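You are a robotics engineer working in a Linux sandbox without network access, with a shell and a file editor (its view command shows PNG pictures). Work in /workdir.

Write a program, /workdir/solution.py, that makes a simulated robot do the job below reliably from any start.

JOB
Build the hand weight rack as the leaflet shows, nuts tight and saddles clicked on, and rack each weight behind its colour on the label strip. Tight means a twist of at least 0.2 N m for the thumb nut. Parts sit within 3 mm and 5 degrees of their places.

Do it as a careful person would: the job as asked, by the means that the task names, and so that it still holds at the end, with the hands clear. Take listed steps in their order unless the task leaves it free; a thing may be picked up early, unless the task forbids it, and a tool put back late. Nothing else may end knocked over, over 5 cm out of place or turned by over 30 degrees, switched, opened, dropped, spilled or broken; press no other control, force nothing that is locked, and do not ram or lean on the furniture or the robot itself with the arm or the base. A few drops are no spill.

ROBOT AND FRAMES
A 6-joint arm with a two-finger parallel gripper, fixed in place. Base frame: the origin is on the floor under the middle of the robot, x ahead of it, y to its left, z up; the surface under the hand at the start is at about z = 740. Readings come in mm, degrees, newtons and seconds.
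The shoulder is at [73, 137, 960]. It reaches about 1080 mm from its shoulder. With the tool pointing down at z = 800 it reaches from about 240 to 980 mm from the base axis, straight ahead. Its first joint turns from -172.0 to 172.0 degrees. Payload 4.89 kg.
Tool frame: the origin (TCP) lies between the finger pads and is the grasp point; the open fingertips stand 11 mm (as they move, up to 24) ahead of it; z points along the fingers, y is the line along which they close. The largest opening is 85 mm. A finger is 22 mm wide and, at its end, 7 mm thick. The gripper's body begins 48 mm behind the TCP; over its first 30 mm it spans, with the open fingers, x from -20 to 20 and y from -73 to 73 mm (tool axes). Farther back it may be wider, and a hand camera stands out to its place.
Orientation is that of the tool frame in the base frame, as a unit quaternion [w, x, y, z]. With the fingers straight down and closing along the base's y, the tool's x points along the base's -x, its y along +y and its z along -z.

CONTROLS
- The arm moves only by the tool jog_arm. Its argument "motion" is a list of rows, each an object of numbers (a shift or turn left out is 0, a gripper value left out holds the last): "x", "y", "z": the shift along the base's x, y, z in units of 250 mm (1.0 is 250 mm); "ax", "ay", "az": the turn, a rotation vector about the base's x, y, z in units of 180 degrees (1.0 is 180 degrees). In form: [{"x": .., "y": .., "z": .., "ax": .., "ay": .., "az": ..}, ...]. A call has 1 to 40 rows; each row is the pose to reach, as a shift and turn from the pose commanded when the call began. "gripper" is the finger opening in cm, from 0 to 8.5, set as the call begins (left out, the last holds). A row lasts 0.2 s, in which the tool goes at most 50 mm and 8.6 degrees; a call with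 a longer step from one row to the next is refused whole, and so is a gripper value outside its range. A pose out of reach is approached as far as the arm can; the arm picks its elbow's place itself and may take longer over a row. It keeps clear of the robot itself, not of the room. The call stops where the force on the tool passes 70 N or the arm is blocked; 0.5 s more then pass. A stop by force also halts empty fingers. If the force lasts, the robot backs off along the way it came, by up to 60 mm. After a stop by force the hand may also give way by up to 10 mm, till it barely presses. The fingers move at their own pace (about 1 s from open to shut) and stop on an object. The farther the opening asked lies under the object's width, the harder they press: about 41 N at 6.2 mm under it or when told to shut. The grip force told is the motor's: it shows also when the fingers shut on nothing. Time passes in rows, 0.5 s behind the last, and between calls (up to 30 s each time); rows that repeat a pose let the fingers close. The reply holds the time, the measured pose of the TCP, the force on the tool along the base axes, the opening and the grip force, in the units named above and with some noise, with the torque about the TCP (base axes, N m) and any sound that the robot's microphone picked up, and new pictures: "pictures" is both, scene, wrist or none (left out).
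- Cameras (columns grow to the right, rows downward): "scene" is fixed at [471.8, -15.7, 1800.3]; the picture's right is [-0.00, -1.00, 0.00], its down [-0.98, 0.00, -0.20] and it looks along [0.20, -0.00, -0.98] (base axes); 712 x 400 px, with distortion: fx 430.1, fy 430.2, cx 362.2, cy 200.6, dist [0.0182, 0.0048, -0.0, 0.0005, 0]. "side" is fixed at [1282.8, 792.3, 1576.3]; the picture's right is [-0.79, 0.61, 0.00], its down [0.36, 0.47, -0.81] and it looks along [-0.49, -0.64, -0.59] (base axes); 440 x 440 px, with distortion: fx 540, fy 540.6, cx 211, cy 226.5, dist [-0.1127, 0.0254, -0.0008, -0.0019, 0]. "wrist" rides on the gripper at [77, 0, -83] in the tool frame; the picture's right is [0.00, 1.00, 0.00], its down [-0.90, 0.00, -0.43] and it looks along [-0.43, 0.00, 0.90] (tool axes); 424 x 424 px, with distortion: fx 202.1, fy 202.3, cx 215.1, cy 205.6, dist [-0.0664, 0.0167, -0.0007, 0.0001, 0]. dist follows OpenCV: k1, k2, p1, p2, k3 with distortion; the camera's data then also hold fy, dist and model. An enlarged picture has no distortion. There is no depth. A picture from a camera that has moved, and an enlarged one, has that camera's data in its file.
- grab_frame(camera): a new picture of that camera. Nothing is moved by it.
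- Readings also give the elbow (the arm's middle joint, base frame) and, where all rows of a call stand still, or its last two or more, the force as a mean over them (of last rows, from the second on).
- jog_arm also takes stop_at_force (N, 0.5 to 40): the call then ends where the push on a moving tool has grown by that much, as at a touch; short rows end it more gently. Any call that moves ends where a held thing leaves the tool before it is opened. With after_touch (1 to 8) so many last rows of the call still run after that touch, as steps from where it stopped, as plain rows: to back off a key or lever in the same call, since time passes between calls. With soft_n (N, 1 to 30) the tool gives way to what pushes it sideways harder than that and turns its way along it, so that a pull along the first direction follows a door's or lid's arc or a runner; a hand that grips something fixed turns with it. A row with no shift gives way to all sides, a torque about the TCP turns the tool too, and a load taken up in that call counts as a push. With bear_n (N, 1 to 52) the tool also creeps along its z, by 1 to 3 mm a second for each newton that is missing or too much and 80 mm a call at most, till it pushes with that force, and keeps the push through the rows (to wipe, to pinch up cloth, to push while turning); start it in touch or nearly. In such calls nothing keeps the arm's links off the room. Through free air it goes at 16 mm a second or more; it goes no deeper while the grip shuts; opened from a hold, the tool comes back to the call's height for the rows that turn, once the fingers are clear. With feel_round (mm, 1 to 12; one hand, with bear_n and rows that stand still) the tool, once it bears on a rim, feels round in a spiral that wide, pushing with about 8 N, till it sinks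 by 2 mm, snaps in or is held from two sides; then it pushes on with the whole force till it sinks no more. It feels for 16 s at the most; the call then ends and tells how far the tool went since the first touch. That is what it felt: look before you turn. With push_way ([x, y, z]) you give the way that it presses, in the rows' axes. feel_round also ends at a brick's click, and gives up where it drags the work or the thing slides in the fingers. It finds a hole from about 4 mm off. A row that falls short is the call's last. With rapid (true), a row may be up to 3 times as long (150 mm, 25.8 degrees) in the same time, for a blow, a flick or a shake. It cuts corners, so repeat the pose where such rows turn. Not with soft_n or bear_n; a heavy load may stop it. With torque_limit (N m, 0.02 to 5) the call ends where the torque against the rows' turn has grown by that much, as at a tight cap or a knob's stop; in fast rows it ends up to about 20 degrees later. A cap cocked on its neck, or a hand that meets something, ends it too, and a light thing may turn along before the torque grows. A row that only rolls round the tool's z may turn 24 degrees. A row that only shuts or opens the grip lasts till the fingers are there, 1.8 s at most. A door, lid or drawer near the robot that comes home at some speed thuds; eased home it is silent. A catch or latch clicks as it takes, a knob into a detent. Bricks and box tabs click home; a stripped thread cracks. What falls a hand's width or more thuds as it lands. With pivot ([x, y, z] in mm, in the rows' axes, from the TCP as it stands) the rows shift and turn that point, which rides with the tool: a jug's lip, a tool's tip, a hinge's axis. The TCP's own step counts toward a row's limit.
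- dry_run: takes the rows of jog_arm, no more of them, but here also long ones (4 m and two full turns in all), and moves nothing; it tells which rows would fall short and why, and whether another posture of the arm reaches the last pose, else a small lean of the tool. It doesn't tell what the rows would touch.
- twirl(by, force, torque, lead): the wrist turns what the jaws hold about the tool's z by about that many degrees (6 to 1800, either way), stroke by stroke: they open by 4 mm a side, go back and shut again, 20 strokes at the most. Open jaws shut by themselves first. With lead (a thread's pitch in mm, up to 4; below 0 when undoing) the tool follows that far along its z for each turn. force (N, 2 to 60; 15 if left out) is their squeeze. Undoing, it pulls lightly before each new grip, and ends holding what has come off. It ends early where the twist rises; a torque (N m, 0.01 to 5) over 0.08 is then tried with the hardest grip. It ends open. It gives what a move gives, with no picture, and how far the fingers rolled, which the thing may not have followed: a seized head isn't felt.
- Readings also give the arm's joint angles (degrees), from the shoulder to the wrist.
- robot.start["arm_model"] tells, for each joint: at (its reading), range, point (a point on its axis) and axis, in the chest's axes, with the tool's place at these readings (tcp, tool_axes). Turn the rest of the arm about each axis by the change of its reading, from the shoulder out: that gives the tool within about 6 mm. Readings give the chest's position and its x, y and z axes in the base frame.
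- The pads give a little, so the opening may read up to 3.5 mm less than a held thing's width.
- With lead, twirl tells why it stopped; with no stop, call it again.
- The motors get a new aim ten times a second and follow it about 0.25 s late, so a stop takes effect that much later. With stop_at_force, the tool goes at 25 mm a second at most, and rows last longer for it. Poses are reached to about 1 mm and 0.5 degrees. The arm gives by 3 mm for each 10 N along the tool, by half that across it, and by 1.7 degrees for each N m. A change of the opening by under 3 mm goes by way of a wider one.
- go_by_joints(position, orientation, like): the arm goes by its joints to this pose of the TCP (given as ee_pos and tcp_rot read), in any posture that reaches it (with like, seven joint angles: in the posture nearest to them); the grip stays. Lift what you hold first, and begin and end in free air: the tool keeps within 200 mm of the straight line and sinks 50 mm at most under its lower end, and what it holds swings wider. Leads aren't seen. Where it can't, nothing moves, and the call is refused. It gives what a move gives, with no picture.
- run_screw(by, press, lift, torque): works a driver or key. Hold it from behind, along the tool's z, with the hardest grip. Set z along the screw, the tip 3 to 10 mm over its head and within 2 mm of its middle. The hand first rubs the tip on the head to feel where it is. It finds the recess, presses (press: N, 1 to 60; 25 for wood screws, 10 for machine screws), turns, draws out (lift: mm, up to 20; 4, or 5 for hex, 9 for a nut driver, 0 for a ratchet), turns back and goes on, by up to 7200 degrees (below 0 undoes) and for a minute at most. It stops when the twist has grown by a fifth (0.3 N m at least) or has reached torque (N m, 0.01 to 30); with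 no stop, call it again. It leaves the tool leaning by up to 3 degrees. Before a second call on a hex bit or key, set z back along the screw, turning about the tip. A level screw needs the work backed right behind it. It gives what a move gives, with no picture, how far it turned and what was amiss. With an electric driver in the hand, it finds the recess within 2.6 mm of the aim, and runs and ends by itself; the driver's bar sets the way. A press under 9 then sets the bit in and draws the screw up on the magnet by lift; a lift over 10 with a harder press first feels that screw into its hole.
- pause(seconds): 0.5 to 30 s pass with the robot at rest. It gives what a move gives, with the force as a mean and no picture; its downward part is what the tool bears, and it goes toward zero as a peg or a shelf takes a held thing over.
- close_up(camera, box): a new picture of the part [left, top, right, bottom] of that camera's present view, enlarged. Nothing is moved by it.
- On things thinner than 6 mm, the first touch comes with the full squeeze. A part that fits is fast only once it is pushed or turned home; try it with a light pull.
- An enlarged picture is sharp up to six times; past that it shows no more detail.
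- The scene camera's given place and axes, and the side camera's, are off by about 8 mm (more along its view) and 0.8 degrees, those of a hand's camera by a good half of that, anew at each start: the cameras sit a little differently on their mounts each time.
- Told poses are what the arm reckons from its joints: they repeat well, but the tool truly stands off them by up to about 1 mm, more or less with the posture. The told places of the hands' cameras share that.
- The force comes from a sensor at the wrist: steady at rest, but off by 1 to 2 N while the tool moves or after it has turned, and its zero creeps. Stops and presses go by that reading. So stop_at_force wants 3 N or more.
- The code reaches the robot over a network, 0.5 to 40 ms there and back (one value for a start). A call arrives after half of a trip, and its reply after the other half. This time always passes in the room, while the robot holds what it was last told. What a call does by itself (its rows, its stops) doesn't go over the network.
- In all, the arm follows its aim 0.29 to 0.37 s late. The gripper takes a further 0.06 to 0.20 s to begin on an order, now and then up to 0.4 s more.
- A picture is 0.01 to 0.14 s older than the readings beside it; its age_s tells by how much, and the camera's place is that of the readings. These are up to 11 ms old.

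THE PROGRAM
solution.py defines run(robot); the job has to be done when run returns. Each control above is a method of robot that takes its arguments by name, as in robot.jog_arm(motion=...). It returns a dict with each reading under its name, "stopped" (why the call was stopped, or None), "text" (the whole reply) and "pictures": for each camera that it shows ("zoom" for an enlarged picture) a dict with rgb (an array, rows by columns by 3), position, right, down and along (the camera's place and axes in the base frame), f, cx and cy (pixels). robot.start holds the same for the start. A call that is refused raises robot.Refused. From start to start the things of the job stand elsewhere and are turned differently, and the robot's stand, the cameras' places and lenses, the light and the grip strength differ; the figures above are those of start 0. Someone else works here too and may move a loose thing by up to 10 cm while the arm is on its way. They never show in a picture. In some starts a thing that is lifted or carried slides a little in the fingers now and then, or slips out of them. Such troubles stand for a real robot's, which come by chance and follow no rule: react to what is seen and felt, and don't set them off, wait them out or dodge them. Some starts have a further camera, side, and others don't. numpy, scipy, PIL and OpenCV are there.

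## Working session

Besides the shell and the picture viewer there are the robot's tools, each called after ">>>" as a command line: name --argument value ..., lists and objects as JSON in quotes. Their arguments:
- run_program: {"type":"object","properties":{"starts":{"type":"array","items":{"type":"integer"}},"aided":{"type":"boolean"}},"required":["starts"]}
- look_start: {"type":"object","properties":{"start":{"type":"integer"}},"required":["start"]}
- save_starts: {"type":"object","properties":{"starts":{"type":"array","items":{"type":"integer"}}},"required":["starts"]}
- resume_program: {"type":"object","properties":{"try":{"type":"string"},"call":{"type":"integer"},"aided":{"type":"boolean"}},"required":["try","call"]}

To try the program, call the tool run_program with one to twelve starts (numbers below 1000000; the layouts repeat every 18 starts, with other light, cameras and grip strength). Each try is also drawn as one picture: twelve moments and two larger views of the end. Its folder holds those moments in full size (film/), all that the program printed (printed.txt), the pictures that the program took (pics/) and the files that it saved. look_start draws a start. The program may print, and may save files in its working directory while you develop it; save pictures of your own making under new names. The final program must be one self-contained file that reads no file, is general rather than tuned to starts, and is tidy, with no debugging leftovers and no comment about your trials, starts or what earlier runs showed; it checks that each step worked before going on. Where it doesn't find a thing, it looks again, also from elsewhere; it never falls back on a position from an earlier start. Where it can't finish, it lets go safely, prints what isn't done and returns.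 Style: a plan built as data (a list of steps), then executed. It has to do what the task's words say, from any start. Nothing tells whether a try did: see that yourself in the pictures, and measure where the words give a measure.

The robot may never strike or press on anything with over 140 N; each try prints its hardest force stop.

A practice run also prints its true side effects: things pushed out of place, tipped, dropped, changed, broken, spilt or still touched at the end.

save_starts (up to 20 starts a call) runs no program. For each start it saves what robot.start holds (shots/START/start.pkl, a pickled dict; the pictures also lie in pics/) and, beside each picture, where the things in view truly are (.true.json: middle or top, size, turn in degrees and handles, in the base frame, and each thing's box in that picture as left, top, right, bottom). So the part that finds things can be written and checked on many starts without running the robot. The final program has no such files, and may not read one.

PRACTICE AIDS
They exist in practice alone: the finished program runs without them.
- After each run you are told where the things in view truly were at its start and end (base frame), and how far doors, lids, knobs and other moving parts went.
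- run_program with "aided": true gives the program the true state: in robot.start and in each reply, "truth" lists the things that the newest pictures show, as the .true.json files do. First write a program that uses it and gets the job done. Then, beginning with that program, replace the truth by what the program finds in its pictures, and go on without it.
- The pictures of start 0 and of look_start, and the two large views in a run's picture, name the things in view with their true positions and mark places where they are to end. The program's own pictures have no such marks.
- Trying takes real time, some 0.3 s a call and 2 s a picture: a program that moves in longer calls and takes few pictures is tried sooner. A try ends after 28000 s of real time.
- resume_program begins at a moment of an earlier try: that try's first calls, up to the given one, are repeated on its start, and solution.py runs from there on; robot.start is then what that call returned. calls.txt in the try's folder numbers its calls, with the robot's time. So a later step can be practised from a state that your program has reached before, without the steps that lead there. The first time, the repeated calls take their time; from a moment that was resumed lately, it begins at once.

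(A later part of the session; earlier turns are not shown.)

>>> run_program --starts '[196,197,198,199,200,201,202,203,204,205,206,211]' --aided true

```text
start 196: the program ran to its end; ended at 246 s after 185 calls; force stops 0; side effects: hw strip is still touched; picture: runs/018_start196/film.png
truly, at the start (base frame, mm): hand weight rack frame middle [552.0, -295.0, 780.0], turned -138.0 degrees; rack rail middle [471.0, -164.0, 751.0], turned -131.0 degrees; rack rail middle [428.0, -131.0, 751.0], turned -135.0 degrees; label strip middle [392.0, -75.0, 747.0], turned -136.0 degrees; vinyl hand weight middle [821.0, 5.0, 761.0], turned -45.0 degrees; vinyl hand weight middle [601.0, 131.0, 761.0], turned -50.0 degrees; vinyl hand weight middle [866.0, -57.0, 764.0], turned -40.0 degrees; vinyl hand weight middle [746.0, 106.0, 764.0], turned -40.0 degrees; thumb nut middle [527.0, 42.0, 749.0], turned -156.0 degrees; rack saddle middle [227.0, -263.0, 754.0], turned -140.0 degrees; rack saddle middle [253.0, -327.0, 754.0], turned -137.0 degrees; rack saddle middle [345.0, -441.0, 754.0], turned -137.0 degrees; rack saddle middle [414.0, -504.0, 754.0], turned 19.0 degrees; thumb nut middle [722.0, -104.0, 749.0], turned -130.0 degrees; rack saddle middle [118.0, -382.0, 754.0], turned -115.0 degrees; rack saddle middle [207.0, -436.0, 754.0], turned -78.0 degrees
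truly, at the end (base frame, mm): hand weight rack frame middle [552.0, -295.0, 780.0], turned -138.0 degrees; rack rail middle [471.0, -164.0, 751.0], turned -131.0 degrees; rack rail middle [428.0, -131.0, 751.0], turned -135.0 degrees; label strip middle [417.0, -81.0, 785.0], turned 43.0 degrees; vinyl hand weight middle [821.0, 5.0, 761.0], turned -45.0 degrees; vinyl hand weight middle [601.0, 131.0, 761.0], turned -50.0 degrees; vinyl hand weight middle [866.0, -57.0, 764.0], turned -40.0 degrees; vinyl hand weight middle [746.0, 106.0, 764.0], turned -40.0 degrees; thumb nut middle [527.0, 42.0, 749.0], turned -156.0 degrees; rack saddle middle [227.0, -263.0, 754.0], turned -140.0 degrees; rack saddle middle [253.0, -327.0, 754.0], turned -137.0 degrees; rack saddle middle [345.0, -441.0, 754.0], turned -137.0 degrees; rack saddle middle [414.0, -504.0, 754.0], turned 19.0 degrees; thumb nut middle [722.0, -104.0, 749.0], turned -130.0 degrees; rack saddle middle [118.0, -382.0, 754.0], turned -115.0 degrees; rack saddle middle [207.0, -436.0, 754.0], turned -78.0 degrees
109 drop label strip tilt 3 of 11 [ -17. -191.   72.]
109 label strip: the label strip has slipped
157 label strip: the arm fell short of its aim
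161 label strip: the arm fell short of its aim
165 label strip: the arm fell short of its aim
169 label strip: the arm fell short of its aim
173 label strip: the arm fell short of its aim
177 label strip: the arm fell short of its aim
181 label strip: the arm fell short of its aim
181 fail gave up on the label strip
185 crash place) + tilt_of(place) / 3))
    ~~~~~~~~~~~~~^^^^^^^^^^^^^^^^^^^^^^^^^^^^^^^^^^^^^^^^^^^^^^^^^^^^^^^^^^^^^^^^^^^^^^^^^^^^^
  File "solution.py", line 1393, in put_down
    self.travel(self.hand_for(goal, 20))
    ~~~~~~~~~~~^^^^^^^^^^^^^^^^^^^^^^^^^
  File "solution.py", line 1283, in travel
    arm.move(target, stride)
    ~~~~~~~~^^^^^^^^^^^^^^^^
  File "solution.py", line 823, in move
    raise OutOfReach("the arm fell short of its aim")
<run_path>.OutOfReach: the arm fell short of its aim

start 197: the program ran to its end; ended at 573 s after 416 calls; force stops 0; side effects: none; picture: runs/018_start197/film.png
truly, at the start (base frame, mm): hand weight rack frame middle [639.0, -295.0, 780.0], turned -131.0 degrees; rack rail middle [568.0, -145.0, 751.0], turned -134.0 degrees; rack rail middle [499.0, -131.0, 751.0], turned -135.0 degrees; label strip middle [465.0, -103.0, 747.0], turned -134.0 degrees; vinyl hand weight middle [869.0, 39.0, 761.0], turned -35.0 degrees; vinyl hand weight middle [657.0, 120.0, 761.0], turned -47.0 degrees; vinyl hand weight middle [934.0, -71.0, 764.0], turned -13.0 degrees; vinyl hand weight middle [779.0, 73.0, 764.0], turned -52.0 degrees; thumb nut middle [593.0, 41.0, 749.0], turned -175.0 degrees; rack saddle middle [306.0, -299.0, 754.0], turned -134.0 degrees; rack saddle middle [403.0, -321.0, 754.0], turned 82.0 degrees; rack saddle middle [401.0, -420.0, 754.0], turned -114.0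 degrees; rack saddle middle [494.0, -541.0, 754.0], turned -156.0 degrees; thumb nut middle [826.0, -142.0, 749.0], turned 167.0 degrees; rack saddle middle [217.0, -363.0, 754.0], turned 151.0 degrees; rack saddle middle [350.0, -385.0, 754.0], turned -132.0 degrees
truly, at the end (base frame, mm): hand weight rack frame middle [639.0, -295.0, 780.0], turned -131.0 degrees; rack rail middle [612.0, -273.0, 801.0], turned -131.0 degrees; rack rail middle [691.0, -340.0, 801.0], turned -131.0 degrees; label strip middle [584.0, -249.0, 765.0], turned -131.0 degrees; vinyl hand weight middle [869.0, 39.0, 761.0], turned -35.0 degrees; vinyl hand weight middle [657.0, 120.0, 761.0], turned -47.0 degrees; vinyl hand weight middle [934.0, -71.0, 764.0], turned -13.0 degrees; vinyl hand weight middle [779.0, 73.0, 764.0], turned -52.0 degrees; thumb nut middle [593.0, 41.0, 749.0], turned -175.0 degrees; rack saddle middle [306.0, -299.0, 754.0], turned -134.0 degrees; rack saddle middle [403.0, -321.0, 754.0], turned 82.0 degrees; rack saddle middle [401.0, -420.0, 754.0], turned -114.0 degrees; rack saddle middle [494.0, -541.0, 754.0], turned -156.0 degrees; thumb nut middle [826.0, -142.0, 749.0], turned 167.0 degrees; rack saddle middle [217.0, -363.0, 754.0], turned 151.0 degrees; rack saddle middle [350.0, -385.0, 754.0], turned -132.0 degrees
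114 drop label strip tilt 2 of 10 [ -22. -196.   81.]
114 label strip: the label strip has slipped
208 drop front rail tilt 0 of 8 [ -58. -135.   81.]
208 front rail: the rail has slipped
317 drop back rail tilt 6 of 15 [-19. -78. 113.]
317 back rail: the rail has slipped
416 built 3

start 198: the program ran to its end; ended at 1298 s after 722 calls; force stops 0; side effects: none; picture: runs/018_start198/film.png
truly, at the start (base frame, mm): hand weight rack frame middle [734.0, -176.0, 780.0], turned -135.0 degrees; rack rail middle [647.0, -77.0, 751.0], turned -132.0 degrees; rack rail middle [605.0, -20.0, 751.0], turned -135.0 degrees; label strip middle [586.0, 37.0, 747.0], turned -130.0 degrees; vinyl hand weight middle [939.0, 38.0, 761.0], turned -64.0 degrees; vinyl hand weight middle [820.0, 250.0, 761.0], turned -28.0 degrees; vinyl hand weight middle [1037.0, -19.0, 764.0], turned -29.0 degrees; vinyl hand weight middle [886.0, 177.0, 764.0], turned -48.0 degrees; thumb nut middle [750.0, 171.0, 749.0], turned -132.0 degrees; rack saddle middle [421.0, -172.0, 754.0], turned -162.0 degrees; rack saddle middle [457.0, -268.0, 754.0], turned 163.0 degrees; rack saddle middle [530.0, -319.0, 754.0], turned 55.0 degrees; rack saddle middle [577.0, -376.0, 754.0], turned -153.0 degrees; thumb nut middle [839.0, 79.0, 749.0], turned -150.0 degrees; rack saddle middle [336.0, -213.0, 754.0], turned -121.0 degrees; rack saddle middle [386.0, -302.0, 754.0], turned -135.0 degrees
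truly, at the end (base frame, mm): hand weight rack frame middle [734.0, -176.0, 780.0], turned -135.0 degrees; rack rail middle [852.0, -233.0, 751.0], turned -137.0 degrees; rack rail middle [709.0, -151.0, 801.0], turned -135.0 degrees; label strip middle [683.0, -125.0, 765.0], turned -136.0 degrees; vinyl hand weight middle [939.0, 38.0, 761.0], turned -64.0 degrees; vinyl hand weight middle [820.0, 250.0, 761.0], turned -28.0 degrees; vinyl hand weight middle [1037.0, -19.0, 764.0], turned -29.0 degrees; vinyl hand weight middle [886.0, 177.0, 764.0], turned -48.0 degrees; thumb nut middle [750.0, 171.0, 749.0], turned -132.0 degrees; rack saddle middle [421.0, -172.0, 754.0], turned -162.0 degrees; rack saddle middle [457.0, -268.0, 754.0], turned 163.0 degrees; rack saddle middle [530.0, -319.0, 754.0], turned 55.0 degrees; rack saddle middle [577.0, -376.0, 754.0], turned -153.0 degrees; thumb nut middle [839.0, 79.0, 749.0], turned -150.0 degrees; rack saddle middle [336.0, -213.0, 754.0], turned -121.0 degrees; rack saddle middle [386.0, -302.0, 754.0], turned -135.0 degrees
110 drop label strip tilt 0 of 10 [ -39. -235.   70.]
110 label strip: the label strip has slipped
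148 label strip: the label strip was not grasped as meant
270 drop front rail tilt 0 of 9 [ -15. -180.   73.]
270 front rail: the rail has slipped
354 drop back rail tilt 9 of 11 [  1.  69. 126.]
354 back rail: the rail has slipped
414 back rail: the fingers cannot get at the rail
624 back rail: the rail does not lie so that it can be fitted
630 back rail: the fingers cannot get at the rail
653 back rail: the fingers cannot get at the rail
676 back rail: the fingers cannot get at the rail
699 back rail: the fingers cannot get at the rail
722 back rail: the fingers cannot get at the rail
722 fail gave up on the back rail
722 built 2

start 199: the program ran to its end; ended at 1290 s after 661 calls; force stops 0; side effects: none; picture: runs/018_start199/film.png
truly, at the start (base frame, mm): hand weight rack frame middle [700.0, -131.0, 780.0], turned -133.0 degrees; rack rail middle [600.0, -56.0, 751.0], turned -134.0 degrees; rack rail middle [561.0, -8.0, 751.0], turned -140.0 degrees; label strip middle [501.0, 34.0, 747.0], turned -139.0 degrees; vinyl hand weight middle [935.0, 128.0, 761.0], turned -74.0 degrees; vinyl hand weight middle [818.0, 311.0, 761.0], turned -45.0 degrees; vinyl hand weight middle [1046.0, 56.0, 764.0], turned -73.0 degrees; vinyl hand weight middle [886.0, 256.0, 764.0], turned -42.0 degrees; thumb nut middle [783.0, 184.0, 749.0], turned -133.0 degrees; rack saddle middle [347.0, -157.0, 754.0], turned -156.0 degrees; rack saddle middle [410.0, -200.0, 754.0], turned -122.0 degrees; rack saddle middle [463.0, -273.0, 754.0], turned 107.0 degrees; rack saddle middle [583.0, -375.0, 754.0], turned -155.0 degrees; thumb nut middle [721.0, 157.0, 749.0], turned 91.0 degrees; rack saddle middle [295.0, -238.0, 754.0], turned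 -113.0 degrees; rack saddle middle [337.0, -334.0, 754.0], turned -143.0 degrees
truly, at the end (base frame, mm): hand weight rack frame middle [700.0, -131.0, 780.0], turned -133.0 degrees; rack rail middle [585.0, -31.0, 751.0], turned -134.0 degrees; rack rail middle [664.0, -72.0, 791.0], turned -131.0 degrees; label strip middle [648.0, -83.0, 765.0], turned -133.0 degrees; vinyl hand weight middle [935.0, 128.0, 761.0], turned -74.0 degrees; vinyl hand weight middle [818.0, 311.0, 761.0], turned -45.0 degrees; vinyl hand weight middle [1046.0, 56.0, 764.0], turned -73.0 degrees; vinyl hand weight middle [886.0, 256.0, 764.0], turned -42.0 degrees; thumb nut middle [783.0, 184.0, 749.0], turned -133.0 degrees; rack saddle middle [347.0, -157.0, 754.0], turned -156.0 degrees; rack saddle middle [410.0, -200.0, 754.0], turned -122.0 degrees; rack saddle middle [463.0, -273.0, 754.0], turned 107.0 degrees; rack saddle middle [583.0, -375.0, 754.0], turned -155.0 degrees; thumb nut middle [721.0, 157.0, 749.0], turned 91.0 degrees; rack saddle middle [295.0, -238.0, 754.0], turned -113.0 degrees; rack saddle middle [337.0, -334.0, 754.0], turned -143.0 degrees
109 drop label strip tilt 7 of 10 [  2. -91.  77.]
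109 label strip: the label strip has slipped
224 drop front rail plain 6 of 8 [ -0. -36. 132.]
224 front rail: the rail has slipped
249 front rail: the fingers cannot get at the rail
271 front rail: the fingers cannot get at the rail
293 front rail: the fingers cannot get at the rail
315 front rail: the fingers cannot get at the rail
337 front rail: the fingers cannot get at the rail
359 front rail: the fingers cannot get at the rail
381 front rail: the fingers cannot get at the rail
381 fail gave up on the front rail
397 back rail: the fingers met something on their way to the rail
508 back rail: a move was stopped (stopped in row 9: the held thing left the tool; the commanded pose is now the m
636 drop back rail tilt 10 of 16 [-16. -16. 131.]
636 back rail: the rail has slipped
661 crash 746, in _djog
    p0 = self.pose; r = _jog(self, poses, **o)
                        ~~~~^^^^^^^^^^^^^^^^^^
  File "solution.py", line 805, in jog
    return self.note(self.robot.jog_arm(motion=motion, **options))
                     ~~~~~~~~~~~~~~~~~~^^^^^^^^^^^^^^^^^^^^^^^^^^
  File "solution.py", line 1734, in call
    if time.time() - _T0 > _LIMIT[0]: raise RuntimeError('dev time limit')
                                      ^^^^^^^^^^^^^^^^^^^^^^^^^^^^^^^^^^^^
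RuntimeError: dev time limit

start 200: the program ran to its end; ended at 792 s after 554 calls; force stops 0; side effects: none; picture: runs/018_start200/film.png
truly, at the start (base frame, mm): hand weight rack frame middle [800.0, -203.0, 780.0], turned -138.0 degrees; rack rail middle [670.0, -127.0, 751.0], turned -135.0 degrees; rack rail middle [617.0, -81.0, 751.0], turned -131.0 degrees; label strip middle [577.0, -29.0, 747.0], turned -133.0 degrees; vinyl hand weight middle [981.0, 70.0, 761.0], turned -35.0 degrees; vinyl hand weight middle [853.0, 246.0, 761.0], turned -45.0 degrees; vinyl hand weight middle [1062.0, 8.0, 764.0], turned -52.0 degrees; vinyl hand weight middle [946.0, 185.0, 764.0], turned -46.0 degrees; thumb nut middle [760.0, 86.0, 749.0], turned 31.0 degrees; rack saddle middle [449.0, -245.0, 754.0], turned -130.0 degrees; rack saddle middle [492.0, -287.0, 754.0], turned -139.0 degrees; rack saddle middle [545.0, -341.0, 754.0], turned -127.0 degrees; rack saddle middle [653.0, -447.0, 754.0], turned -146.0 degrees; thumb nut middle [826.0, 62.0, 749.0], turned -124.0 degrees; rack saddle middle [356.0, -295.0, 754.0], turned -119.0 degrees; rack saddle middle [404.0, -212.0, 754.0], turned -125.0 degrees
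truly, at the end (base frame, mm): hand weight rack frame middle [800.0, -203.0, 780.0], turned -138.0 degrees; rack rail middle [776.0, -177.0, 801.0], turned -138.0 degrees; rack rail middle [846.0, -255.0, 801.0], turned -137.0 degrees; label strip middle [753.0, -151.0, 765.0], turned -138.0 degrees; vinyl hand weight middle [981.0, 70.0, 761.0], turned -35.0 degrees; vinyl hand weight middle [853.0, 246.0, 761.0], turned -45.0 degrees; vinyl hand weight middle [1062.0, 8.0, 764.0], turned -52.0 degrees; vinyl hand weight middle [946.0, 185.0, 764.0], turned -46.0 degrees; thumb nut middle [760.0, 86.0, 749.0], turned 31.0 degrees; rack saddle middle [449.0, -245.0, 754.0], turned -130.0 degrees; rack saddle middle [492.0, -287.0, 754.0], turned -139.0 degrees; rack saddle middle [545.0, -341.0, 754.0], turned -127.0 degrees; rack saddle middle [653.0, -447.0, 754.0], turned -146.0 degrees; thumb nut middle [826.0, 62.0, 749.0], turned -124.0 degrees; rack saddle middle [356.0, -295.0, 754.0], turned -119.0 degrees; rack saddle middle [404.0, -212.0, 754.0], turned -125.0 degrees
99 drop label strip tilt 0 of 11 [  42. -259.   58.]
99 label strip: the label strip has slipped
125 label strip: the fingers met something on their way to the label strip
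176 label strip: the label strip does not sit in the fingers as it did
263 drop front rail tilt 4 of 7 [  9. -53. 130.]
263 front rail: the rail has slipped
461 drop back rail tilt 4 of 15 [  34. -113.   91.]
461 back rail: the rail has slipped
554 built 3

start 201: the program ran to its end; ended at 1173 s after 622 calls; force stops 0; side effects: hw rail0 on the floor; picture: runs/018_start201/film.png
truly, at the start (base frame, mm): hand weight rack frame middle [693.0, -148.0, 780.0], turned 42.0 degrees; rack rail middle [602.0, -28.0, 751.0], turned -137.0 degrees; rack rail middle [568.0, 16.0, 751.0], turned -133.0 degrees; label strip middle [514.0, 39.0, 747.0], turned -131.0 degrees; vinyl hand weight middle [915.0, 183.0, 761.0], turned -38.0 degrees; vinyl hand weight middle [746.0, 269.0, 761.0], turned -42.0 degrees; vinyl hand weight middle [1016.0, 73.0, 764.0], turned -11.0 degrees; vinyl hand weight middle [846.0, 243.0, 764.0], turned -42.0 degrees; thumb nut middle [767.0, 168.0, 749.0], turned -122.0 degrees; rack saddle middle [370.0, -165.0, 754.0], turned -152.0 degrees; rack saddle middle [446.0, -213.0, 754.0], turned -137.0 degrees; rack saddle middle [464.0, -279.0, 754.0], turned -130.0 degrees; rack saddle middle [575.0, -370.0, 754.0], turned -146.0 degrees; thumb nut middle [806.0, 62.0, 749.0], turned -119.0 degrees; rack saddle middle [293.0, -224.0, 754.0], turned 161.0 degrees; rack saddle middle [360.0, -292.0, 754.0], turned -157.0 degrees
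truly, at the end (base frame, mm): hand weight rack frame middle [693.0, -148.0, 780.0], turned 42.0 degrees; rack rail middle [68.0, -377.0, 11.0], turned -115.0 degrees; rack rail middle [568.0, 16.0, 751.0], turned -133.0 degrees; label strip middle [740.0, -201.0, 765.0], turned 42.0 degrees; vinyl hand weight middle [915.0, 183.0, 761.0], turned -38.0 degrees; vinyl hand weight middle [746.0, 269.0, 761.0], turned -42.0 degrees; vinyl hand weight middle [1016.0, 73.0, 764.0], turned -11.0 degrees; vinyl hand weight middle [846.0, 243.0, 764.0], turned -42.0 degrees; thumb nut middle [767.0, 168.0, 749.0], turned -122.0 degrees; rack saddle middle [370.0, -165.0, 754.0], turned -152.0 degrees; rack saddle middle [445.0, -213.0, 754.0], turned -137.0 degrees; rack saddle middle [464.0, -279.0, 754.0], turned -130.0 degrees; rack saddle middle [575.0, -370.0, 754.0], turned -146.0 degrees; thumb nut middle [806.0, 62.0, 749.0], turned -119.0 degrees; rack saddle middle [293.0, -224.0, 754.0], turned 161.0 degrees; rack saddle middle [362.0, -332.0, 754.0], turned -131.0 degrees
101 drop label strip tilt 1 of 25 [   7. -232.   72.]
101 label strip: the label strip has slipped
146 label strip: the label strip is not seen in the fingers
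267 drop front rail tilt 1 of 10 [  -8. -110.  108.]
267 front rail: the rail has slipped
461 front rail: a move was stopped (stopped in row 10: the held thing left the tool; the commanded pose is now the
514 front rail: the rail was not grasped as meant
622 crash 746, in _djog
    p0 = self.pose; r = _jog(self, poses, **o)
                        ~~~~^^^^^^^^^^^^^^^^^^
  File "solution.py", line 805, in jog
    return self.note(self.robot.jog_arm(motion=motion, **options))
                     ~~~~~~~~~~~~~~~~~~^^^^^^^^^^^^^^^^^^^^^^^^^^
  File "solution.py", line 1734, in call
    if time.time() - _T0 > _LIMIT[0]: raise RuntimeError('dev time limit')
                                      ^^^^^^^^^^^^^^^^^^^^^^^^^^^^^^^^^^^^
RuntimeError: dev time limit

start 202: the program ran to its end; ended at 1169 s after 463 calls; force stops 0; side effects: none; picture: runs/018_start202/film.png
truly, at the start (base frame, mm): hand weight rack frame middle [608.0, -234.0, 780.0], turned -138.0 degrees; rack rail middle [510.0, -131.0, 751.0], turned -132.0 degrees; rack rail middle [448.0, -108.0, 751.0], turned -135.0 degrees; label strip middle [394.0, -92.0, 747.0], turned -136.0 degrees; vinyl hand weight middle [873.0, 10.0, 761.0], turned -43.0 degrees; vinyl hand weight middle [655.0, 178.0, 761.0], turned -39.0 degrees; vinyl hand weight middle [913.0, -79.0, 764.0], turned -42.0 degrees; vinyl hand weight middle [762.0, 146.0, 764.0], turned -41.0 degrees; thumb nut middle [664.0, 60.0, 749.0], turned -150.0 degrees; rack saddle middle [232.0, -236.0, 754.0], turned -116.0 degrees; rack saddle middle [327.0, -309.0, 754.0], turned -126.0 degrees; rack saddle middle [381.0, -379.0, 754.0], turned -93.0 degrees; rack saddle middle [489.0, -454.0, 754.0], turned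 -103.0 degrees; thumb nut middle [788.0, -59.0, 749.0], turned -133.0 degrees; rack saddle middle [180.0, -356.0, 754.0], turned -127.0 degrees; rack saddle middle [236.0, -428.0, 754.0], turned -153.0 degrees
truly, at the end (base frame, mm): hand weight rack frame middle [608.0, -234.0, 780.0], turned -138.0 degrees; rack rail middle [510.0, -131.0, 751.0], turned -132.0 degrees; rack rail middle [447.0, -107.0, 751.0], turned -134.0 degrees; label strip middle [455.0, -138.0, 752.0], turned -134.0 degrees; vinyl hand weight middle [873.0, 10.0, 761.0], turned -43.0 degrees; vinyl hand weight middle [655.0, 178.0, 761.0], turned -39.0 degrees; vinyl hand weight middle [913.0, -79.0, 764.0], turned -42.0 degrees; vinyl hand weight middle [762.0, 146.0, 764.0], turned -41.0 degrees; thumb nut middle [664.0, 60.0, 749.0], turned -150.0 degrees; rack saddle middle [232.0, -236.0, 754.0], turned -116.0 degrees; rack saddle middle [327.0, -309.0, 754.0], turned -126.0 degrees; rack saddle middle [381.0, -379.0, 754.0], turned -93.0 degrees; rack saddle middle [489.0, -454.0, 754.0], turned -103.0 degrees; thumb nut middle [788.0, -59.0, 749.0], turned -133.0 degrees; rack saddle middle [180.0, -356.0, 754.0], turned -127.0 degrees; rack saddle middle [236.0, -428.0, 754.0], turned -153.0 degrees
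109 drop label strip tilt 5 of 10 [  20. -130.   75.]
109 label strip: the label strip has slipped
231 label strip: the fingers cannot get at the label strip
430 label strip: the label strip does not lie so that it can be fitted
463 crash 746, in _djog
    p0 = self.pose; r = _jog(self, poses, **o)
                        ~~~~^^^^^^^^^^^^^^^^^^
  File "solution.py", line 805, in jog
    return self.note(self.robot.jog_arm(motion=motion, **options))
                     ~~~~~~~~~~~~~~~~~~^^^^^^^^^^^^^^^^^^^^^^^^^^
  File "solution.py", line 1734, in call
    if time.time() - _T0 > _LIMIT[0]: raise RuntimeError('dev time limit')
                                      ^^^^^^^^^^^^^^^^^^^^^^^^^^^^^^^^^^^^
RuntimeError: dev time limit

start 203: the program ran to its end; ended at 630 s after 354 calls; force stops 0; side effects: none; picture: runs/018_start203/film.png
truly, at the start (base frame, mm): hand weight rack frame middle [639.0, -279.0, 780.0], turned -138.0 degrees; rack rail middle [540.0, -193.0, 751.0], turned -137.0 degrees; rack rail middle [476.0, -144.0, 751.0], turned -132.0 degrees; label strip middle [447.0, -93.0, 747.0], turned -132.0 degrees; vinyl hand weight middle [898.0, 35.0, 761.0], turned -17.0 degrees; vinyl hand weight middle [726.0, 147.0, 761.0], turned -48.0 degrees; vinyl hand weight middle [974.0, -78.0, 764.0], turned -9.0 degrees; vinyl hand weight middle [810.0, 109.0, 764.0], turned -37.0 degrees; thumb nut middle [693.0, 35.0, 749.0], turned -164.0 degrees; rack saddle middle [287.0, -298.0, 754.0], turned -134.0 degrees; rack saddle middle [360.0, -346.0, 754.0], turned -148.0 degrees; rack saddle middle [399.0, -407.0, 754.0], turned -154.0 degrees; rack saddle middle [491.0, -485.0, 754.0], turned -127.0 degrees; thumb nut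 middle [780.0, -23.0, 749.0], turned -157.0 degrees; rack saddle middle [191.0, -356.0, 754.0], turned -97.0 degrees; rack saddle middle [282.0, -399.0, 754.0], turned -126.0 degrees
truly, at the end (base frame, mm): hand weight rack frame middle [639.0, -279.0, 780.0], turned -138.0 degrees; rack rail middle [540.0, -193.0, 751.0], turned -137.0 degrees; rack rail middle [445.0, -137.0, 751.0], turned 45.0 degrees; label strip middle [551.0, -135.0, 747.0], turned -138.0 degrees; vinyl hand weight middle [898.0, 35.0, 761.0], turned -17.0 degrees; vinyl hand weight middle [726.0, 147.0, 761.0], turned -48.0 degrees; vinyl hand weight middle [974.0, -78.0, 764.0], turned -9.0 degrees; vinyl hand weight middle [810.0, 109.0, 764.0], turned -37.0 degrees; thumb nut middle [693.0, 35.0, 749.0], turned -164.0 degrees; rack saddle middle [287.0, -298.0, 754.0], turned -134.0 degrees; rack saddle middle [360.0, -346.0, 754.0], turned -148.0 degrees; rack saddle middle [399.0, -407.0, 754.0], turned -154.0 degrees; rack saddle middle [491.0, -485.0, 754.0], turned -127.0 degrees; thumb nut middle [780.0, -23.0, 749.0], turned -157.0 degrees; rack saddle middle [191.0, -356.0, 754.0], turned -97.0 degrees; rack saddle middle [282.0, -399.0, 754.0], turned -126.0 degrees
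110 label strip: the label strip is not seen in the fingers
147 drop label strip tilt 7 of 12 [ -21. -127.   75.]
147 label strip: the label strip has slipped
176 label strip: the fingers cannot get at the label strip
186 label strip: the fingers cannot get at the label strip
196 label strip: the fingers cannot get at the label strip
206 label strip: the fingers cannot get at the label strip
216 label strip: the fingers cannot get at the label strip
226 label strip: the fingers cannot get at the label strip
226 fail gave up on the label strip
241 front rail: the fingers met something on their way to the rail
285 drop front rail tilt 7 of 10 [  3. -54. 130.]
285 front rail: the rail has slipped
336 front rail: the arm fell short of its aim
339 front rail: the arm fell short of its aim
342 front rail: the arm fell short of its aim
345 front rail: the arm fell short of its aim
348 front rail: the arm fell short of its aim
351 front rail: the arm fell short of its aim
351 fail gave up on the front rail
354 crash                                      ~~~~~~~~~~~^^
  File "solution.py", line 1771, in g
    _save(self); return f(self, *a, **k)
                        ~^^^^^^^^^^^^^^^
  File "solution.py", line 1510, in free_hand
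    arm.move(arm.pose @ pose(z=bench.table + 150 - arm.pose[2, 3]))
    ~~~~~~~~^^^^^^^^^^^^^^^^^^^^^^^^^^^^^^^^^^^^^^^^^^^^^^^^^^^^^^^
  File "solution.py", line 823, in move
    raise OutOfReach("the arm fell short of its aim")
<run_path>.OutOfReach: the arm fell short of its aim

start 204: the program ran to its end; ended at 901 s after 463 calls; force stops 1, the hardest at 70 N; side effects: none; picture: runs/018_start204/film.png
truly, at the start (base frame, mm): hand weight rack frame middle [562.0, -305.0, 780.0], turned -139.0 degrees; rack rail middle [445.0, -211.0, 751.0], turned -141.0 degrees; rack rail middle [431.0, -128.0, 751.0], turned -134.0 degrees; label strip middle [380.0, -88.0, 747.0], turned -136.0 degrees; vinyl hand weight middle [764.0, -29.0, 761.0], turned -41.0 degrees; vinyl hand weight middle [677.0, 188.0, 761.0], turned -35.0 degrees; vinyl hand weight middle [871.0, -64.0, 764.0], turned -59.0 degrees; vinyl hand weight middle [728.0, 120.0, 764.0], turned -48.0 degrees; thumb nut middle [653.0, 27.0, 749.0], turned -164.0 degrees; rack saddle middle [224.0, -231.0, 754.0], turned -134.0 degrees; rack saddle middle [266.0, -353.0, 754.0], turned 142.0 degrees; rack saddle middle [327.0, -424.0, 754.0], turned -135.0 degrees; rack saddle middle [413.0, -499.0, 754.0], turned -132.0 degrees; thumb nut middle [697.0, -6.0, 749.0], turned -133.0 degrees; rack saddle middle [179.0, -352.0, 754.0], turned -53.0 degrees; rack saddle middle [223.0, -432.0, 754.0], turned -127.0 degrees
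truly, at the end (base frame, mm): hand weight rack frame middle [562.0, -305.0, 780.0], turned -139.0 degrees; rack rail middle [515.0, -172.0, 752.0], turned -145.0 degrees; rack rail middle [431.0, -128.0, 751.0], turned -134.0 degrees; label strip middle [516.0, -251.0, 765.0], turned -138.0 degrees; vinyl hand weight middle [764.0, -29.0, 761.0], turned -41.0 degrees; vinyl hand weight middle [677.0, 188.0, 761.0], turned -35.0 degrees; vinyl hand weight middle [871.0, -64.0, 764.0], turned -59.0 degrees; vinyl hand weight middle [728.0, 120.0, 764.0], turned -48.0 degrees; thumb nut middle [653.0, 27.0, 749.0], turned -164.0 degrees; rack saddle middle [224.0, -231.0, 754.0], turned -134.0 degrees; rack saddle middle [266.0, -353.0, 754.0], turned 142.0 degrees; rack saddle middle [327.0, -424.0, 754.0], turned -135.0 degrees; rack saddle middle [413.0, -499.0, 754.0], turned -132.0 degrees; thumb nut middle [697.0, -6.0, 749.0], turned -133.0 degrees; rack saddle middle [179.0, -352.0, 754.0], turned -53.0 degrees; rack saddle middle [223.0, -432.0, 754.0], turned -127.0 degrees
105 drop label strip plain 2 of 11 [  -2. -177.   70.]
105 label strip: the label strip has slipped
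239 drop front rail tilt 5 of 7 [  1. -35. 132.]
239 front rail: the rail has slipped
427 front rail: the rail does not lie so that it can be fitted
437 front rail: the fingers cannot get at the rail
463 front rail: the fingers cannot get at the rail
463 crash 746, in _djog
    p0 = self.pose; r = _jog(self, poses, **o)
                        ~~~~^^^^^^^^^^^^^^^^^^
  File "solution.py", line 805, in jog
    return self.note(self.robot.jog_arm(motion=motion, **options))
                     ~~~~~~~~~~~~~~~~~~^^^^^^^^^^^^^^^^^^^^^^^^^^
  File "solution.py", line 1734, in call
    if time.time() - _T0 > _LIMIT[0]: raise RuntimeError('dev time limit')
                                      ^^^^^^^^^^^^^^^^^^^^^^^^^^^^^^^^^^^^
RuntimeError: dev time limit

start 205: the program ran to its end; ended at 926 s after 573 calls; force stops 0; side effects: none; picture: runs/018_start205/film.png
truly, at the start (base frame, mm): hand weight rack frame middle [782.0, -268.0, 780.0], turned -134.0 degrees; rack rail middle [701.0, -149.0, 751.0], turned 43.0 degrees; rack rail middle [614.0, -147.0, 751.0], turned -134.0 degrees; label strip middle [581.0, -101.0, 747.0], turned -133.0 degrees; vinyl hand weight middle [987.0, 32.0, 761.0], turned -43.0 degrees; vinyl hand weight middle [895.0, 179.0, 761.0], turned -53.0 degrees; vinyl hand weight middle [1083.0, -18.0, 764.0], turned -25.0 degrees; vinyl hand weight middle [918.0, 83.0, 764.0], turned -42.0 degrees; thumb nut middle [741.0, 52.0, 749.0], turned -154.0 degrees; rack saddle middle [436.0, -235.0, 754.0], turned -142.0 degrees; rack saddle middle [507.0, -340.0, 754.0], turned -151.0 degrees; rack saddle middle [588.0, -417.0, 754.0], turned -125.0 degrees; rack saddle middle [630.0, -469.0, 754.0], turned -124.0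 degrees; thumb nut middle [908.0, -61.0, 749.0], turned -160.0 degrees; rack saddle middle [387.0, -384.0, 754.0], turned -129.0 degrees; rack saddle middle [424.0, -448.0, 754.0], turned -118.0 degrees
truly, at the end (base frame, mm): hand weight rack frame middle [782.0, -268.0, 780.0], turned -134.0 degrees; rack rail middle [756.0, -244.0, 801.0], turned 47.0 degrees; rack rail middle [823.0, -381.0, 751.0], turned -132.0 degrees; label strip middle [731.0, -220.0, 765.0], turned -134.0 degrees; vinyl hand weight middle [987.0, 32.0, 761.0], turned -43.0 degrees; vinyl hand weight middle [895.0, 179.0, 761.0], turned -53.0 degrees; vinyl hand weight middle [1083.0, -18.0, 764.0], turned -25.0 degrees; vinyl hand weight middle [918.0, 83.0, 764.0], turned -42.0 degrees; thumb nut middle [741.0, 52.0, 749.0], turned -154.0 degrees; rack saddle middle [436.0, -235.0, 754.0], turned -142.0 degrees; rack saddle middle [507.0, -340.0, 754.0], turned -151.0 degrees; rack saddle middle [588.0, -417.0, 754.0], turned -125.0 degrees; rack saddle middle [630.0, -469.0, 754.0], turned -124.0 degrees; thumb nut middle [908.0, -61.0, 749.0], turned -160.0 degrees; rack saddle middle [387.0, -384.0, 754.0], turned -129.0 degrees; rack saddle middle [424.0, -448.0, 754.0], turned -118.0 degrees
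108 drop label strip tilt 1 of 10 [  14. -220.   70.]
108 label strip: the label strip has slipped
236 drop front rail tilt 3 of 6 [ -5. -56. 130.]
236 front rail: the rail has slipped
362 drop back rail tilt 12 of 14 [  0.  69. 130.]
362 back rail: the rail has slipped
420 back rail: the fingers cannot get at the rail
446 back rail: the fingers cannot get at the rail
472 back rail: the fingers cannot get at the rail
495 back rail: the fingers cannot get at the rail
521 back rail: the fingers cannot get at the rail
547 back rail: the fingers cannot get at the rail
573 back rail: the fingers cannot get at the rail
573 fail gave up on the back rail
573 built 2

start 206: the program ran to its end; ended at 1077 s after 447 calls; force stops 0; side effects: none; picture: runs/018_start206/film.png
truly, at the start (base frame, mm): hand weight rack frame middle [750.0, -333.0, 780.0], turned -132.0 degrees; rack rail middle [635.0, -239.0, 751.0], turned -135.0 degrees; rack rail middle [613.0, -195.0, 751.0], turned -135.0 degrees; label strip middle [535.0, -131.0, 747.0], turned -135.0 degrees; vinyl hand weight middle [947.0, -120.0, 761.0], turned -39.0 degrees; vinyl hand weight middle [746.0, 55.0, 761.0], turned -45.0 degrees; vinyl hand weight middle [1067.0, -171.0, 764.0], turned -32.0 degrees; vinyl hand weight middle [874.0, 40.0, 764.0], turned -50.0 degrees; thumb nut middle [761.0, -15.0, 749.0], turned -142.0 degrees; rack saddle middle [425.0, -291.0, 754.0], turned -87.0 degrees; rack saddle middle [465.0, -409.0, 754.0], turned -139.0 degrees; rack saddle middle [531.0, -469.0, 754.0], turned 62.0 degrees; rack saddle middle [621.0, -565.0, 754.0], turned -145.0 degrees; thumb nut middle [883.0, -93.0, 749.0], turned -154.0 degrees; rack saddle middle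 [363.0, -391.0, 754.0], turned -61.0 degrees; rack saddle middle [398.0, -472.0, 754.0], turned -173.0 degrees
truly, at the end (base frame, mm): hand weight rack frame middle [750.0, -333.0, 780.0], turned -132.0 degrees; rack rail middle [635.0, -239.0, 751.0], turned -135.0 degrees; rack rail middle [607.0, -189.0, 751.0], turned -136.0 degrees; label strip middle [603.0, -220.0, 752.0], turned -136.0 degrees; vinyl hand weight middle [947.0, -120.0, 761.0], turned -39.0 degrees; vinyl hand weight middle [746.0, 55.0, 761.0], turned -45.0 degrees; vinyl hand weight middle [1067.0, -171.0, 764.0], turned -32.0 degrees; vinyl hand weight middle [874.0, 40.0, 764.0], turned -50.0 degrees; thumb nut middle [761.0, -15.0, 749.0], turned -142.0 degrees; rack saddle middle [425.0, -291.0, 754.0], turned -87.0 degrees; rack saddle middle [465.0, -409.0, 754.0], turned -139.0 degrees; rack saddle middle [531.0, -469.0, 754.0], turned 62.0 degrees; rack saddle middle [621.0, -565.0, 754.0], turned -145.0 degrees; thumb nut middle [883.0, -93.0, 749.0], turned -154.0 degrees; rack saddle middle [363.0, -391.0, 754.0], turned -61.0 degrees; rack saddle middle [398.0, -472.0, 754.0], turned -173.0 degrees
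103 drop label strip tilt 6 of 12 [  -1. -152.   70.]
103 label strip: the label strip has slipped
270 label strip: the fingers met something on their way to the label strip
294 label strip: the fingers cannot get at the label strip
370 label strip: the fingers cannot get at the label strip
447 crash 746, in _djog
    p0 = self.pose; r = _jog(self, poses, **o)
                        ~~~~^^^^^^^^^^^^^^^^^^
  File "solution.py", line 805, in jog
    return self.note(self.robot.jog_arm(motion=motion, **options))
                     ~~~~~~~~~~~~~~~~~~^^^^^^^^^^^^^^^^^^^^^^^^^^
  File "solution.py", line 1734, in call
    if time.time() - _T0 > _LIMIT[0]: raise RuntimeError('dev time limit')
                                      ^^^^^^^^^^^^^^^^^^^^^^^^^^^^^^^^^^^^
RuntimeError: dev time limit

start 211: the program ran to its end; ended at 873 s after 546 calls; force stops 0; side effects: none; picture: runs/018_start211/film.png
truly, at the start (base frame, mm): hand weight rack frame middle [736.0, -141.0, 780.0], turned 46.0 degrees; rack rail middle [634.0, -51.0, 751.0], turned -129.0 degrees; rack rail middle [578.0, 15.0, 751.0], turned -139.0 degrees; label strip middle [501.0, 44.0, 747.0], turned -135.0 degrees; vinyl hand weight middle [959.0, 107.0, 761.0], turned -29.0 degrees; vinyl hand weight middle [774.0, 277.0, 761.0], turned -49.0 degrees; vinyl hand weight middle [1045.0, 26.0, 764.0], turned -46.0 degrees; vinyl hand weight middle [897.0, 252.0, 764.0], turned -45.0 degrees; thumb nut middle [670.0, 205.0, 749.0], turned -121.0 degrees; rack saddle middle [372.0, -120.0, 754.0], turned -157.0 degrees; rack saddle middle [448.0, -193.0, 754.0], turned 153.0 degrees; rack saddle middle [501.0, -256.0, 754.0], turned -81.0 degrees; rack saddle middle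 [576.0, -382.0, 754.0], turned 91.0 degrees; thumb nut middle [803.0, 164.0, 749.0], turned -157.0 degrees; rack saddle middle [281.0, -192.0, 754.0], turned -137.0 degrees; rack saddle middle [348.0, -279.0, 754.0], turned -106.0 degrees
truly, at the end (base frame, mm): hand weight rack frame middle [736.0, -141.0, 780.0], turned 46.0 degrees; rack rail middle [687.0, -94.0, 801.0], turned -134.0 degrees; rack rail middle [762.0, -166.0, 801.0], turned -134.0 degrees; label strip middle [788.0, -190.0, 765.0], turned 46.0 degrees; vinyl hand weight middle [959.0, 107.0, 761.0], turned -29.0 degrees; vinyl hand weight middle [774.0, 277.0, 761.0], turned -49.0 degrees; vinyl hand weight middle [1045.0, 26.0, 764.0], turned -46.0 degrees; vinyl hand weight middle [897.0, 252.0, 764.0], turned -45.0 degrees; thumb nut middle [670.0, 205.0, 749.0], turned -121.0 degrees; rack saddle middle [365.0, -118.0, 754.0], turned -154.0 degrees; rack saddle middle [448.0, -193.0, 754.0], turned 153.0 degrees; rack saddle middle [501.0, -256.0, 754.0], turned -81.0 degrees; rack saddle middle [576.0, -382.0, 754.0], turned 91.0 degrees; thumb nut middle [803.0, 164.0, 749.0], turned -157.0 degrees; rack saddle middle [281.0, -192.0, 754.0], turned -137.0 degrees; rack saddle middle [348.0, -279.0, 754.0], turned -106.0 degrees
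102 drop label strip tilt 17 of 24 [ 7. -9. 76.]
102 label strip: the label strip has slipped
195 drop front rail tilt 2 of 13 [  -0. -159.   71.]
195 front rail: the rail has slipped
334 drop back rail tilt 3 of 5 [ -1. -69. 125.]
334 back rail: the rail has slipped
546 built 3
```

```bash
cd /workdir; cat > ev.sh <<'E'
#!/bin/bash
grep -E "^(IDENT|LAYOUT|TURNOVER|DRAG|!!)" runs/$1/log.txt | grep -v "has slipped" | sed -E 's/label strip/S/g; s/(front |back )?rail/R/g; s/\[([0-9]+), [0-9, ]+\]/\1/; s/([0-9]{2,})\.[0-9]*/\1/g; s/ +/ /g; s/\[ /[/g; s/ \]/]/g; s/the fingers//; s/IDENT/ID/;s/LAYOUT/LAY/' | cut -c1-62 | awk '{k=$0; gsub(/[0-9]+/,"",k)} {printf "%s | ", $0}' | cut -c1-${W:-1100}; echo
E
chmod +x ev.sh; for s in 196 197 198 199 200 201; do echo "== $s"; ./ev.sh 018_start$s; done
```

```text
== 196
!! 109 drop S tilt 3 of 11 [-17 -191 72] | ID S 128 0.80 [398 -103 753] up [0. -0.97 -0.23] | LAY S (0, -45) | !! 157 S: the arm fell short of its aim | !! 161 S: the arm fell short of its aim | !! 165 S: the arm fell short of its aim | !! 169 S: the arm fell short of its aim | !! 173 S: the arm fell short of its aim | !! 177 S: the arm fell short of its aim | !! 181 S: the arm fell short of its aim | !! 181 fail gave up on the S | !! 185 crash place) + tilt_of(place) / 3)) | 

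== 197
!! 114 drop S tilt 2 of 10 [-22 -196 81] | DRAG S [-34 8.84 0.] 0.0 31 4.745900120923636 | !! 208 drop R tilt 0 of 8 [-58 -135 81] | DRAG R [-6. 10 0.] 0.0 15 5.0556307705766566 | !! 317 drop R tilt 6 of 15 [-19 -78 113] | ID R 336 0.88 [596 -228 776] up [-0. -0.02 -1.] | LAY R (0, 180) | !! 416 built 3 | 

== 198
!! 110 drop S tilt 0 of 10 [-39 -235 70] | ID S 129 0.68 [586 29 750] up [0. 0.63 -0.78] | LAY S (0, 45) | !! 148 S: the S was not grasped as meant | ID S 166 0.85 [587 27 752] up [-0. 1. -0.] | LAY S (0, 45) | !! 270 drop R tilt 0 of 9 [-15 -180 73] | !! 354 drop R tilt 9 of 11 [1. 69 126] | ID R 377 0.96 [819 -265 751] up [-0. -0.59 -0.81] | DRAG R [3.15 5.1 0.] 0.0 20 20 | ID R 408 0.94 [822 -262 751] up [0. 0.59 -0.81] | !! 414 R:  cannot get at the R | ID R 431 0.95 [823 -262 751] up [-0. -0.59 -0.81] | DRAG R [3.15 5.1 0.] 0.0 20 20 | ID R 462 0.95 [826 -259 751] up [0. 0.59 -0.81] | DRAG R [3.16 5.1 0.] 0.0 21 20 | ID R 493 0.94 [829 -256 751] up [0. 0.59 -0.81] | DRAG R [3.16 5.1 0.] 0.0 21 20 | ID R 524 0.94 [833 -253 751] up [0. 0.59 -0.81] | DRAG R [3.16 5.1 0.] 0.0 21 21 | ID R 555 0.95 [837 -250 751] up [-0. -0.59 -0.81] | DRAG R [3.17 5.1 0.] 0.0 21 21 | ID R 586 0.96 [840 -246 751] up [0. 0.59 -0.81] | DRAG R [9.49 15 0.] 0.0 22 21 | ID R 618 0.95 [851 -233 751] up [0. 0.59 -0.81] | !! 624 R: the R does not lie so that it can be fitted | !! 630 R:  cannot get at the R 

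== 199
!! 109 drop S tilt 7 of 10 [2. -91 77] | ID S 128 0.55 [590 -27 751] up [0. 1. 0.] | LAY S (0, 45) | !! 224 drop R plain 6 of 8 [-0. -36 132] | ID R 243 0.87 [636 -61 752] up [0. -0.92 -0.4] | !! 249 R:  cannot get at the R | ID R 265 0.85 [636 -61 752] up [0. -0.92 -0.39] | !! 271 R:  cannot get at the R | ID R 287 0.83 [636 -61 753] up [-0. 0.91 -0.41] | !! 293 R:  cannot get at the R | ID R 309 0.85 [636 -61 753] up [-0. 0.92 -0.4] | !! 315 R:  cannot get at the R | ID R 331 0.84 [636 -60 753] up [-0. 0.92 -0.39] | !! 337 R:  cannot get at the R | ID R 353 0.81 [636 -61 753] up [0. -0.91 -0.41] | !! 359 R:  cannot get at the R | ID R 375 0.88 [636 -61 752] up [-0. 0.92 -0.39] | !! 381 R:  cannot get at the R | !! 381 fail gave up on the R | !! 397 R:  met something on their way to the R | ID R 415 0.68 [599 -54 744] up [-0. 0.01 -1.] | ID R 437 0.80 [636 -61 752] up [0. -0.92 -0.4] | DRAG R [-15 25 0.] 0.0 21 0.43141707002683916 | DRAG R [-17 4.06 0.] 19 9.859608876106563 -1.0662426308939104 | ID R 480 0.87 [617 -53 752] up [0. 1. 0.] | LAY R (0, 45) | !! 508 R: a move was stopped

== 200
!! 99 drop S tilt 0 of 11 [42 -259 58] | !! 125 S:  met something on their way to the S | DRAG S [-21 10 0.] 8.537736462515939e-07 34 15 | !! 176 S: the S does not sit in  as it did | !! 263 drop R tilt 4 of 7 [9. -53 130] | ID R 290 0.87 [696 -108 744] up [0. -0.13 -0.99] | TURNOVER R [176 -0. -12] 29 | ID R 346 0.80 [696 -108 751] up [-0. 0. -1.] | TURNOVER R [-176 -0. -12] 29 | !! 461 drop R tilt 4 of 15 [34 -113 91] | ID R 480 0.93 [614 -66 752] up [0. 1. -0.] | LAY R (0, 45) | !! 554 built 3 | 

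== 201
!! 101 drop S tilt 1 of 25 [7. -232 72] | ID S 120 0.80 [525 23 752] up [-0. 1. 0.] | LAY S (0, 45) | !! 146 S: the S is not seen in  | ID S 164 0.76 [524 24 752] up [0. -1. -0.] | LAY S (0, -45) | !! 267 drop R tilt 1 of 10 [-8. -110 108] | ID R 287 0.87 [611 -40 752] up [0. 1. -0.] | DRAG R [8.87 8.08 0.] 0.0 31 24 | ID R 315 0.86 [621 -33 752] up [-0. -1. -0.] | DRAG R [3.24 5.05 0.] 8.537736462515939e-07 32 32 | ID R 343 0.86 [625 -29 752] up [0. 1. 0.] | LAY R (0, 45) | ID R 387 0.96 [636 -0.46 751] up [0. 0.59 -0.81] | DRAG R [-16 -17 0.] 0.0 27 7.932766299705477 | ID R 415 0.82 [620 -17 751] up [-0. -0.59 -0.81] | DRAG R [-2.89 -5.26 -0.] 0.0 30 30 | ID R 446 0.97 [612 -16 751] up [-0. -0. -1.] | TURNOVER R [-179 -0. -11] 39 | !! 461 R: a move was stopped (stopped in row 10: the held thin | ID R 483 0.98 [616 -15 751] up [-0. -0. -1.] | TURNOVER R [-179 -0. -11] 39 | !! 514 R: the R was not grasped as meant | ID R 608 0.23 [1185 341 841] up [-0.53 -0.39 0.75] | ID R 616 0.15 [1153 335 850] up [0.45 0.61 0.65] | !! 622 crash 746, in _djog | 
```

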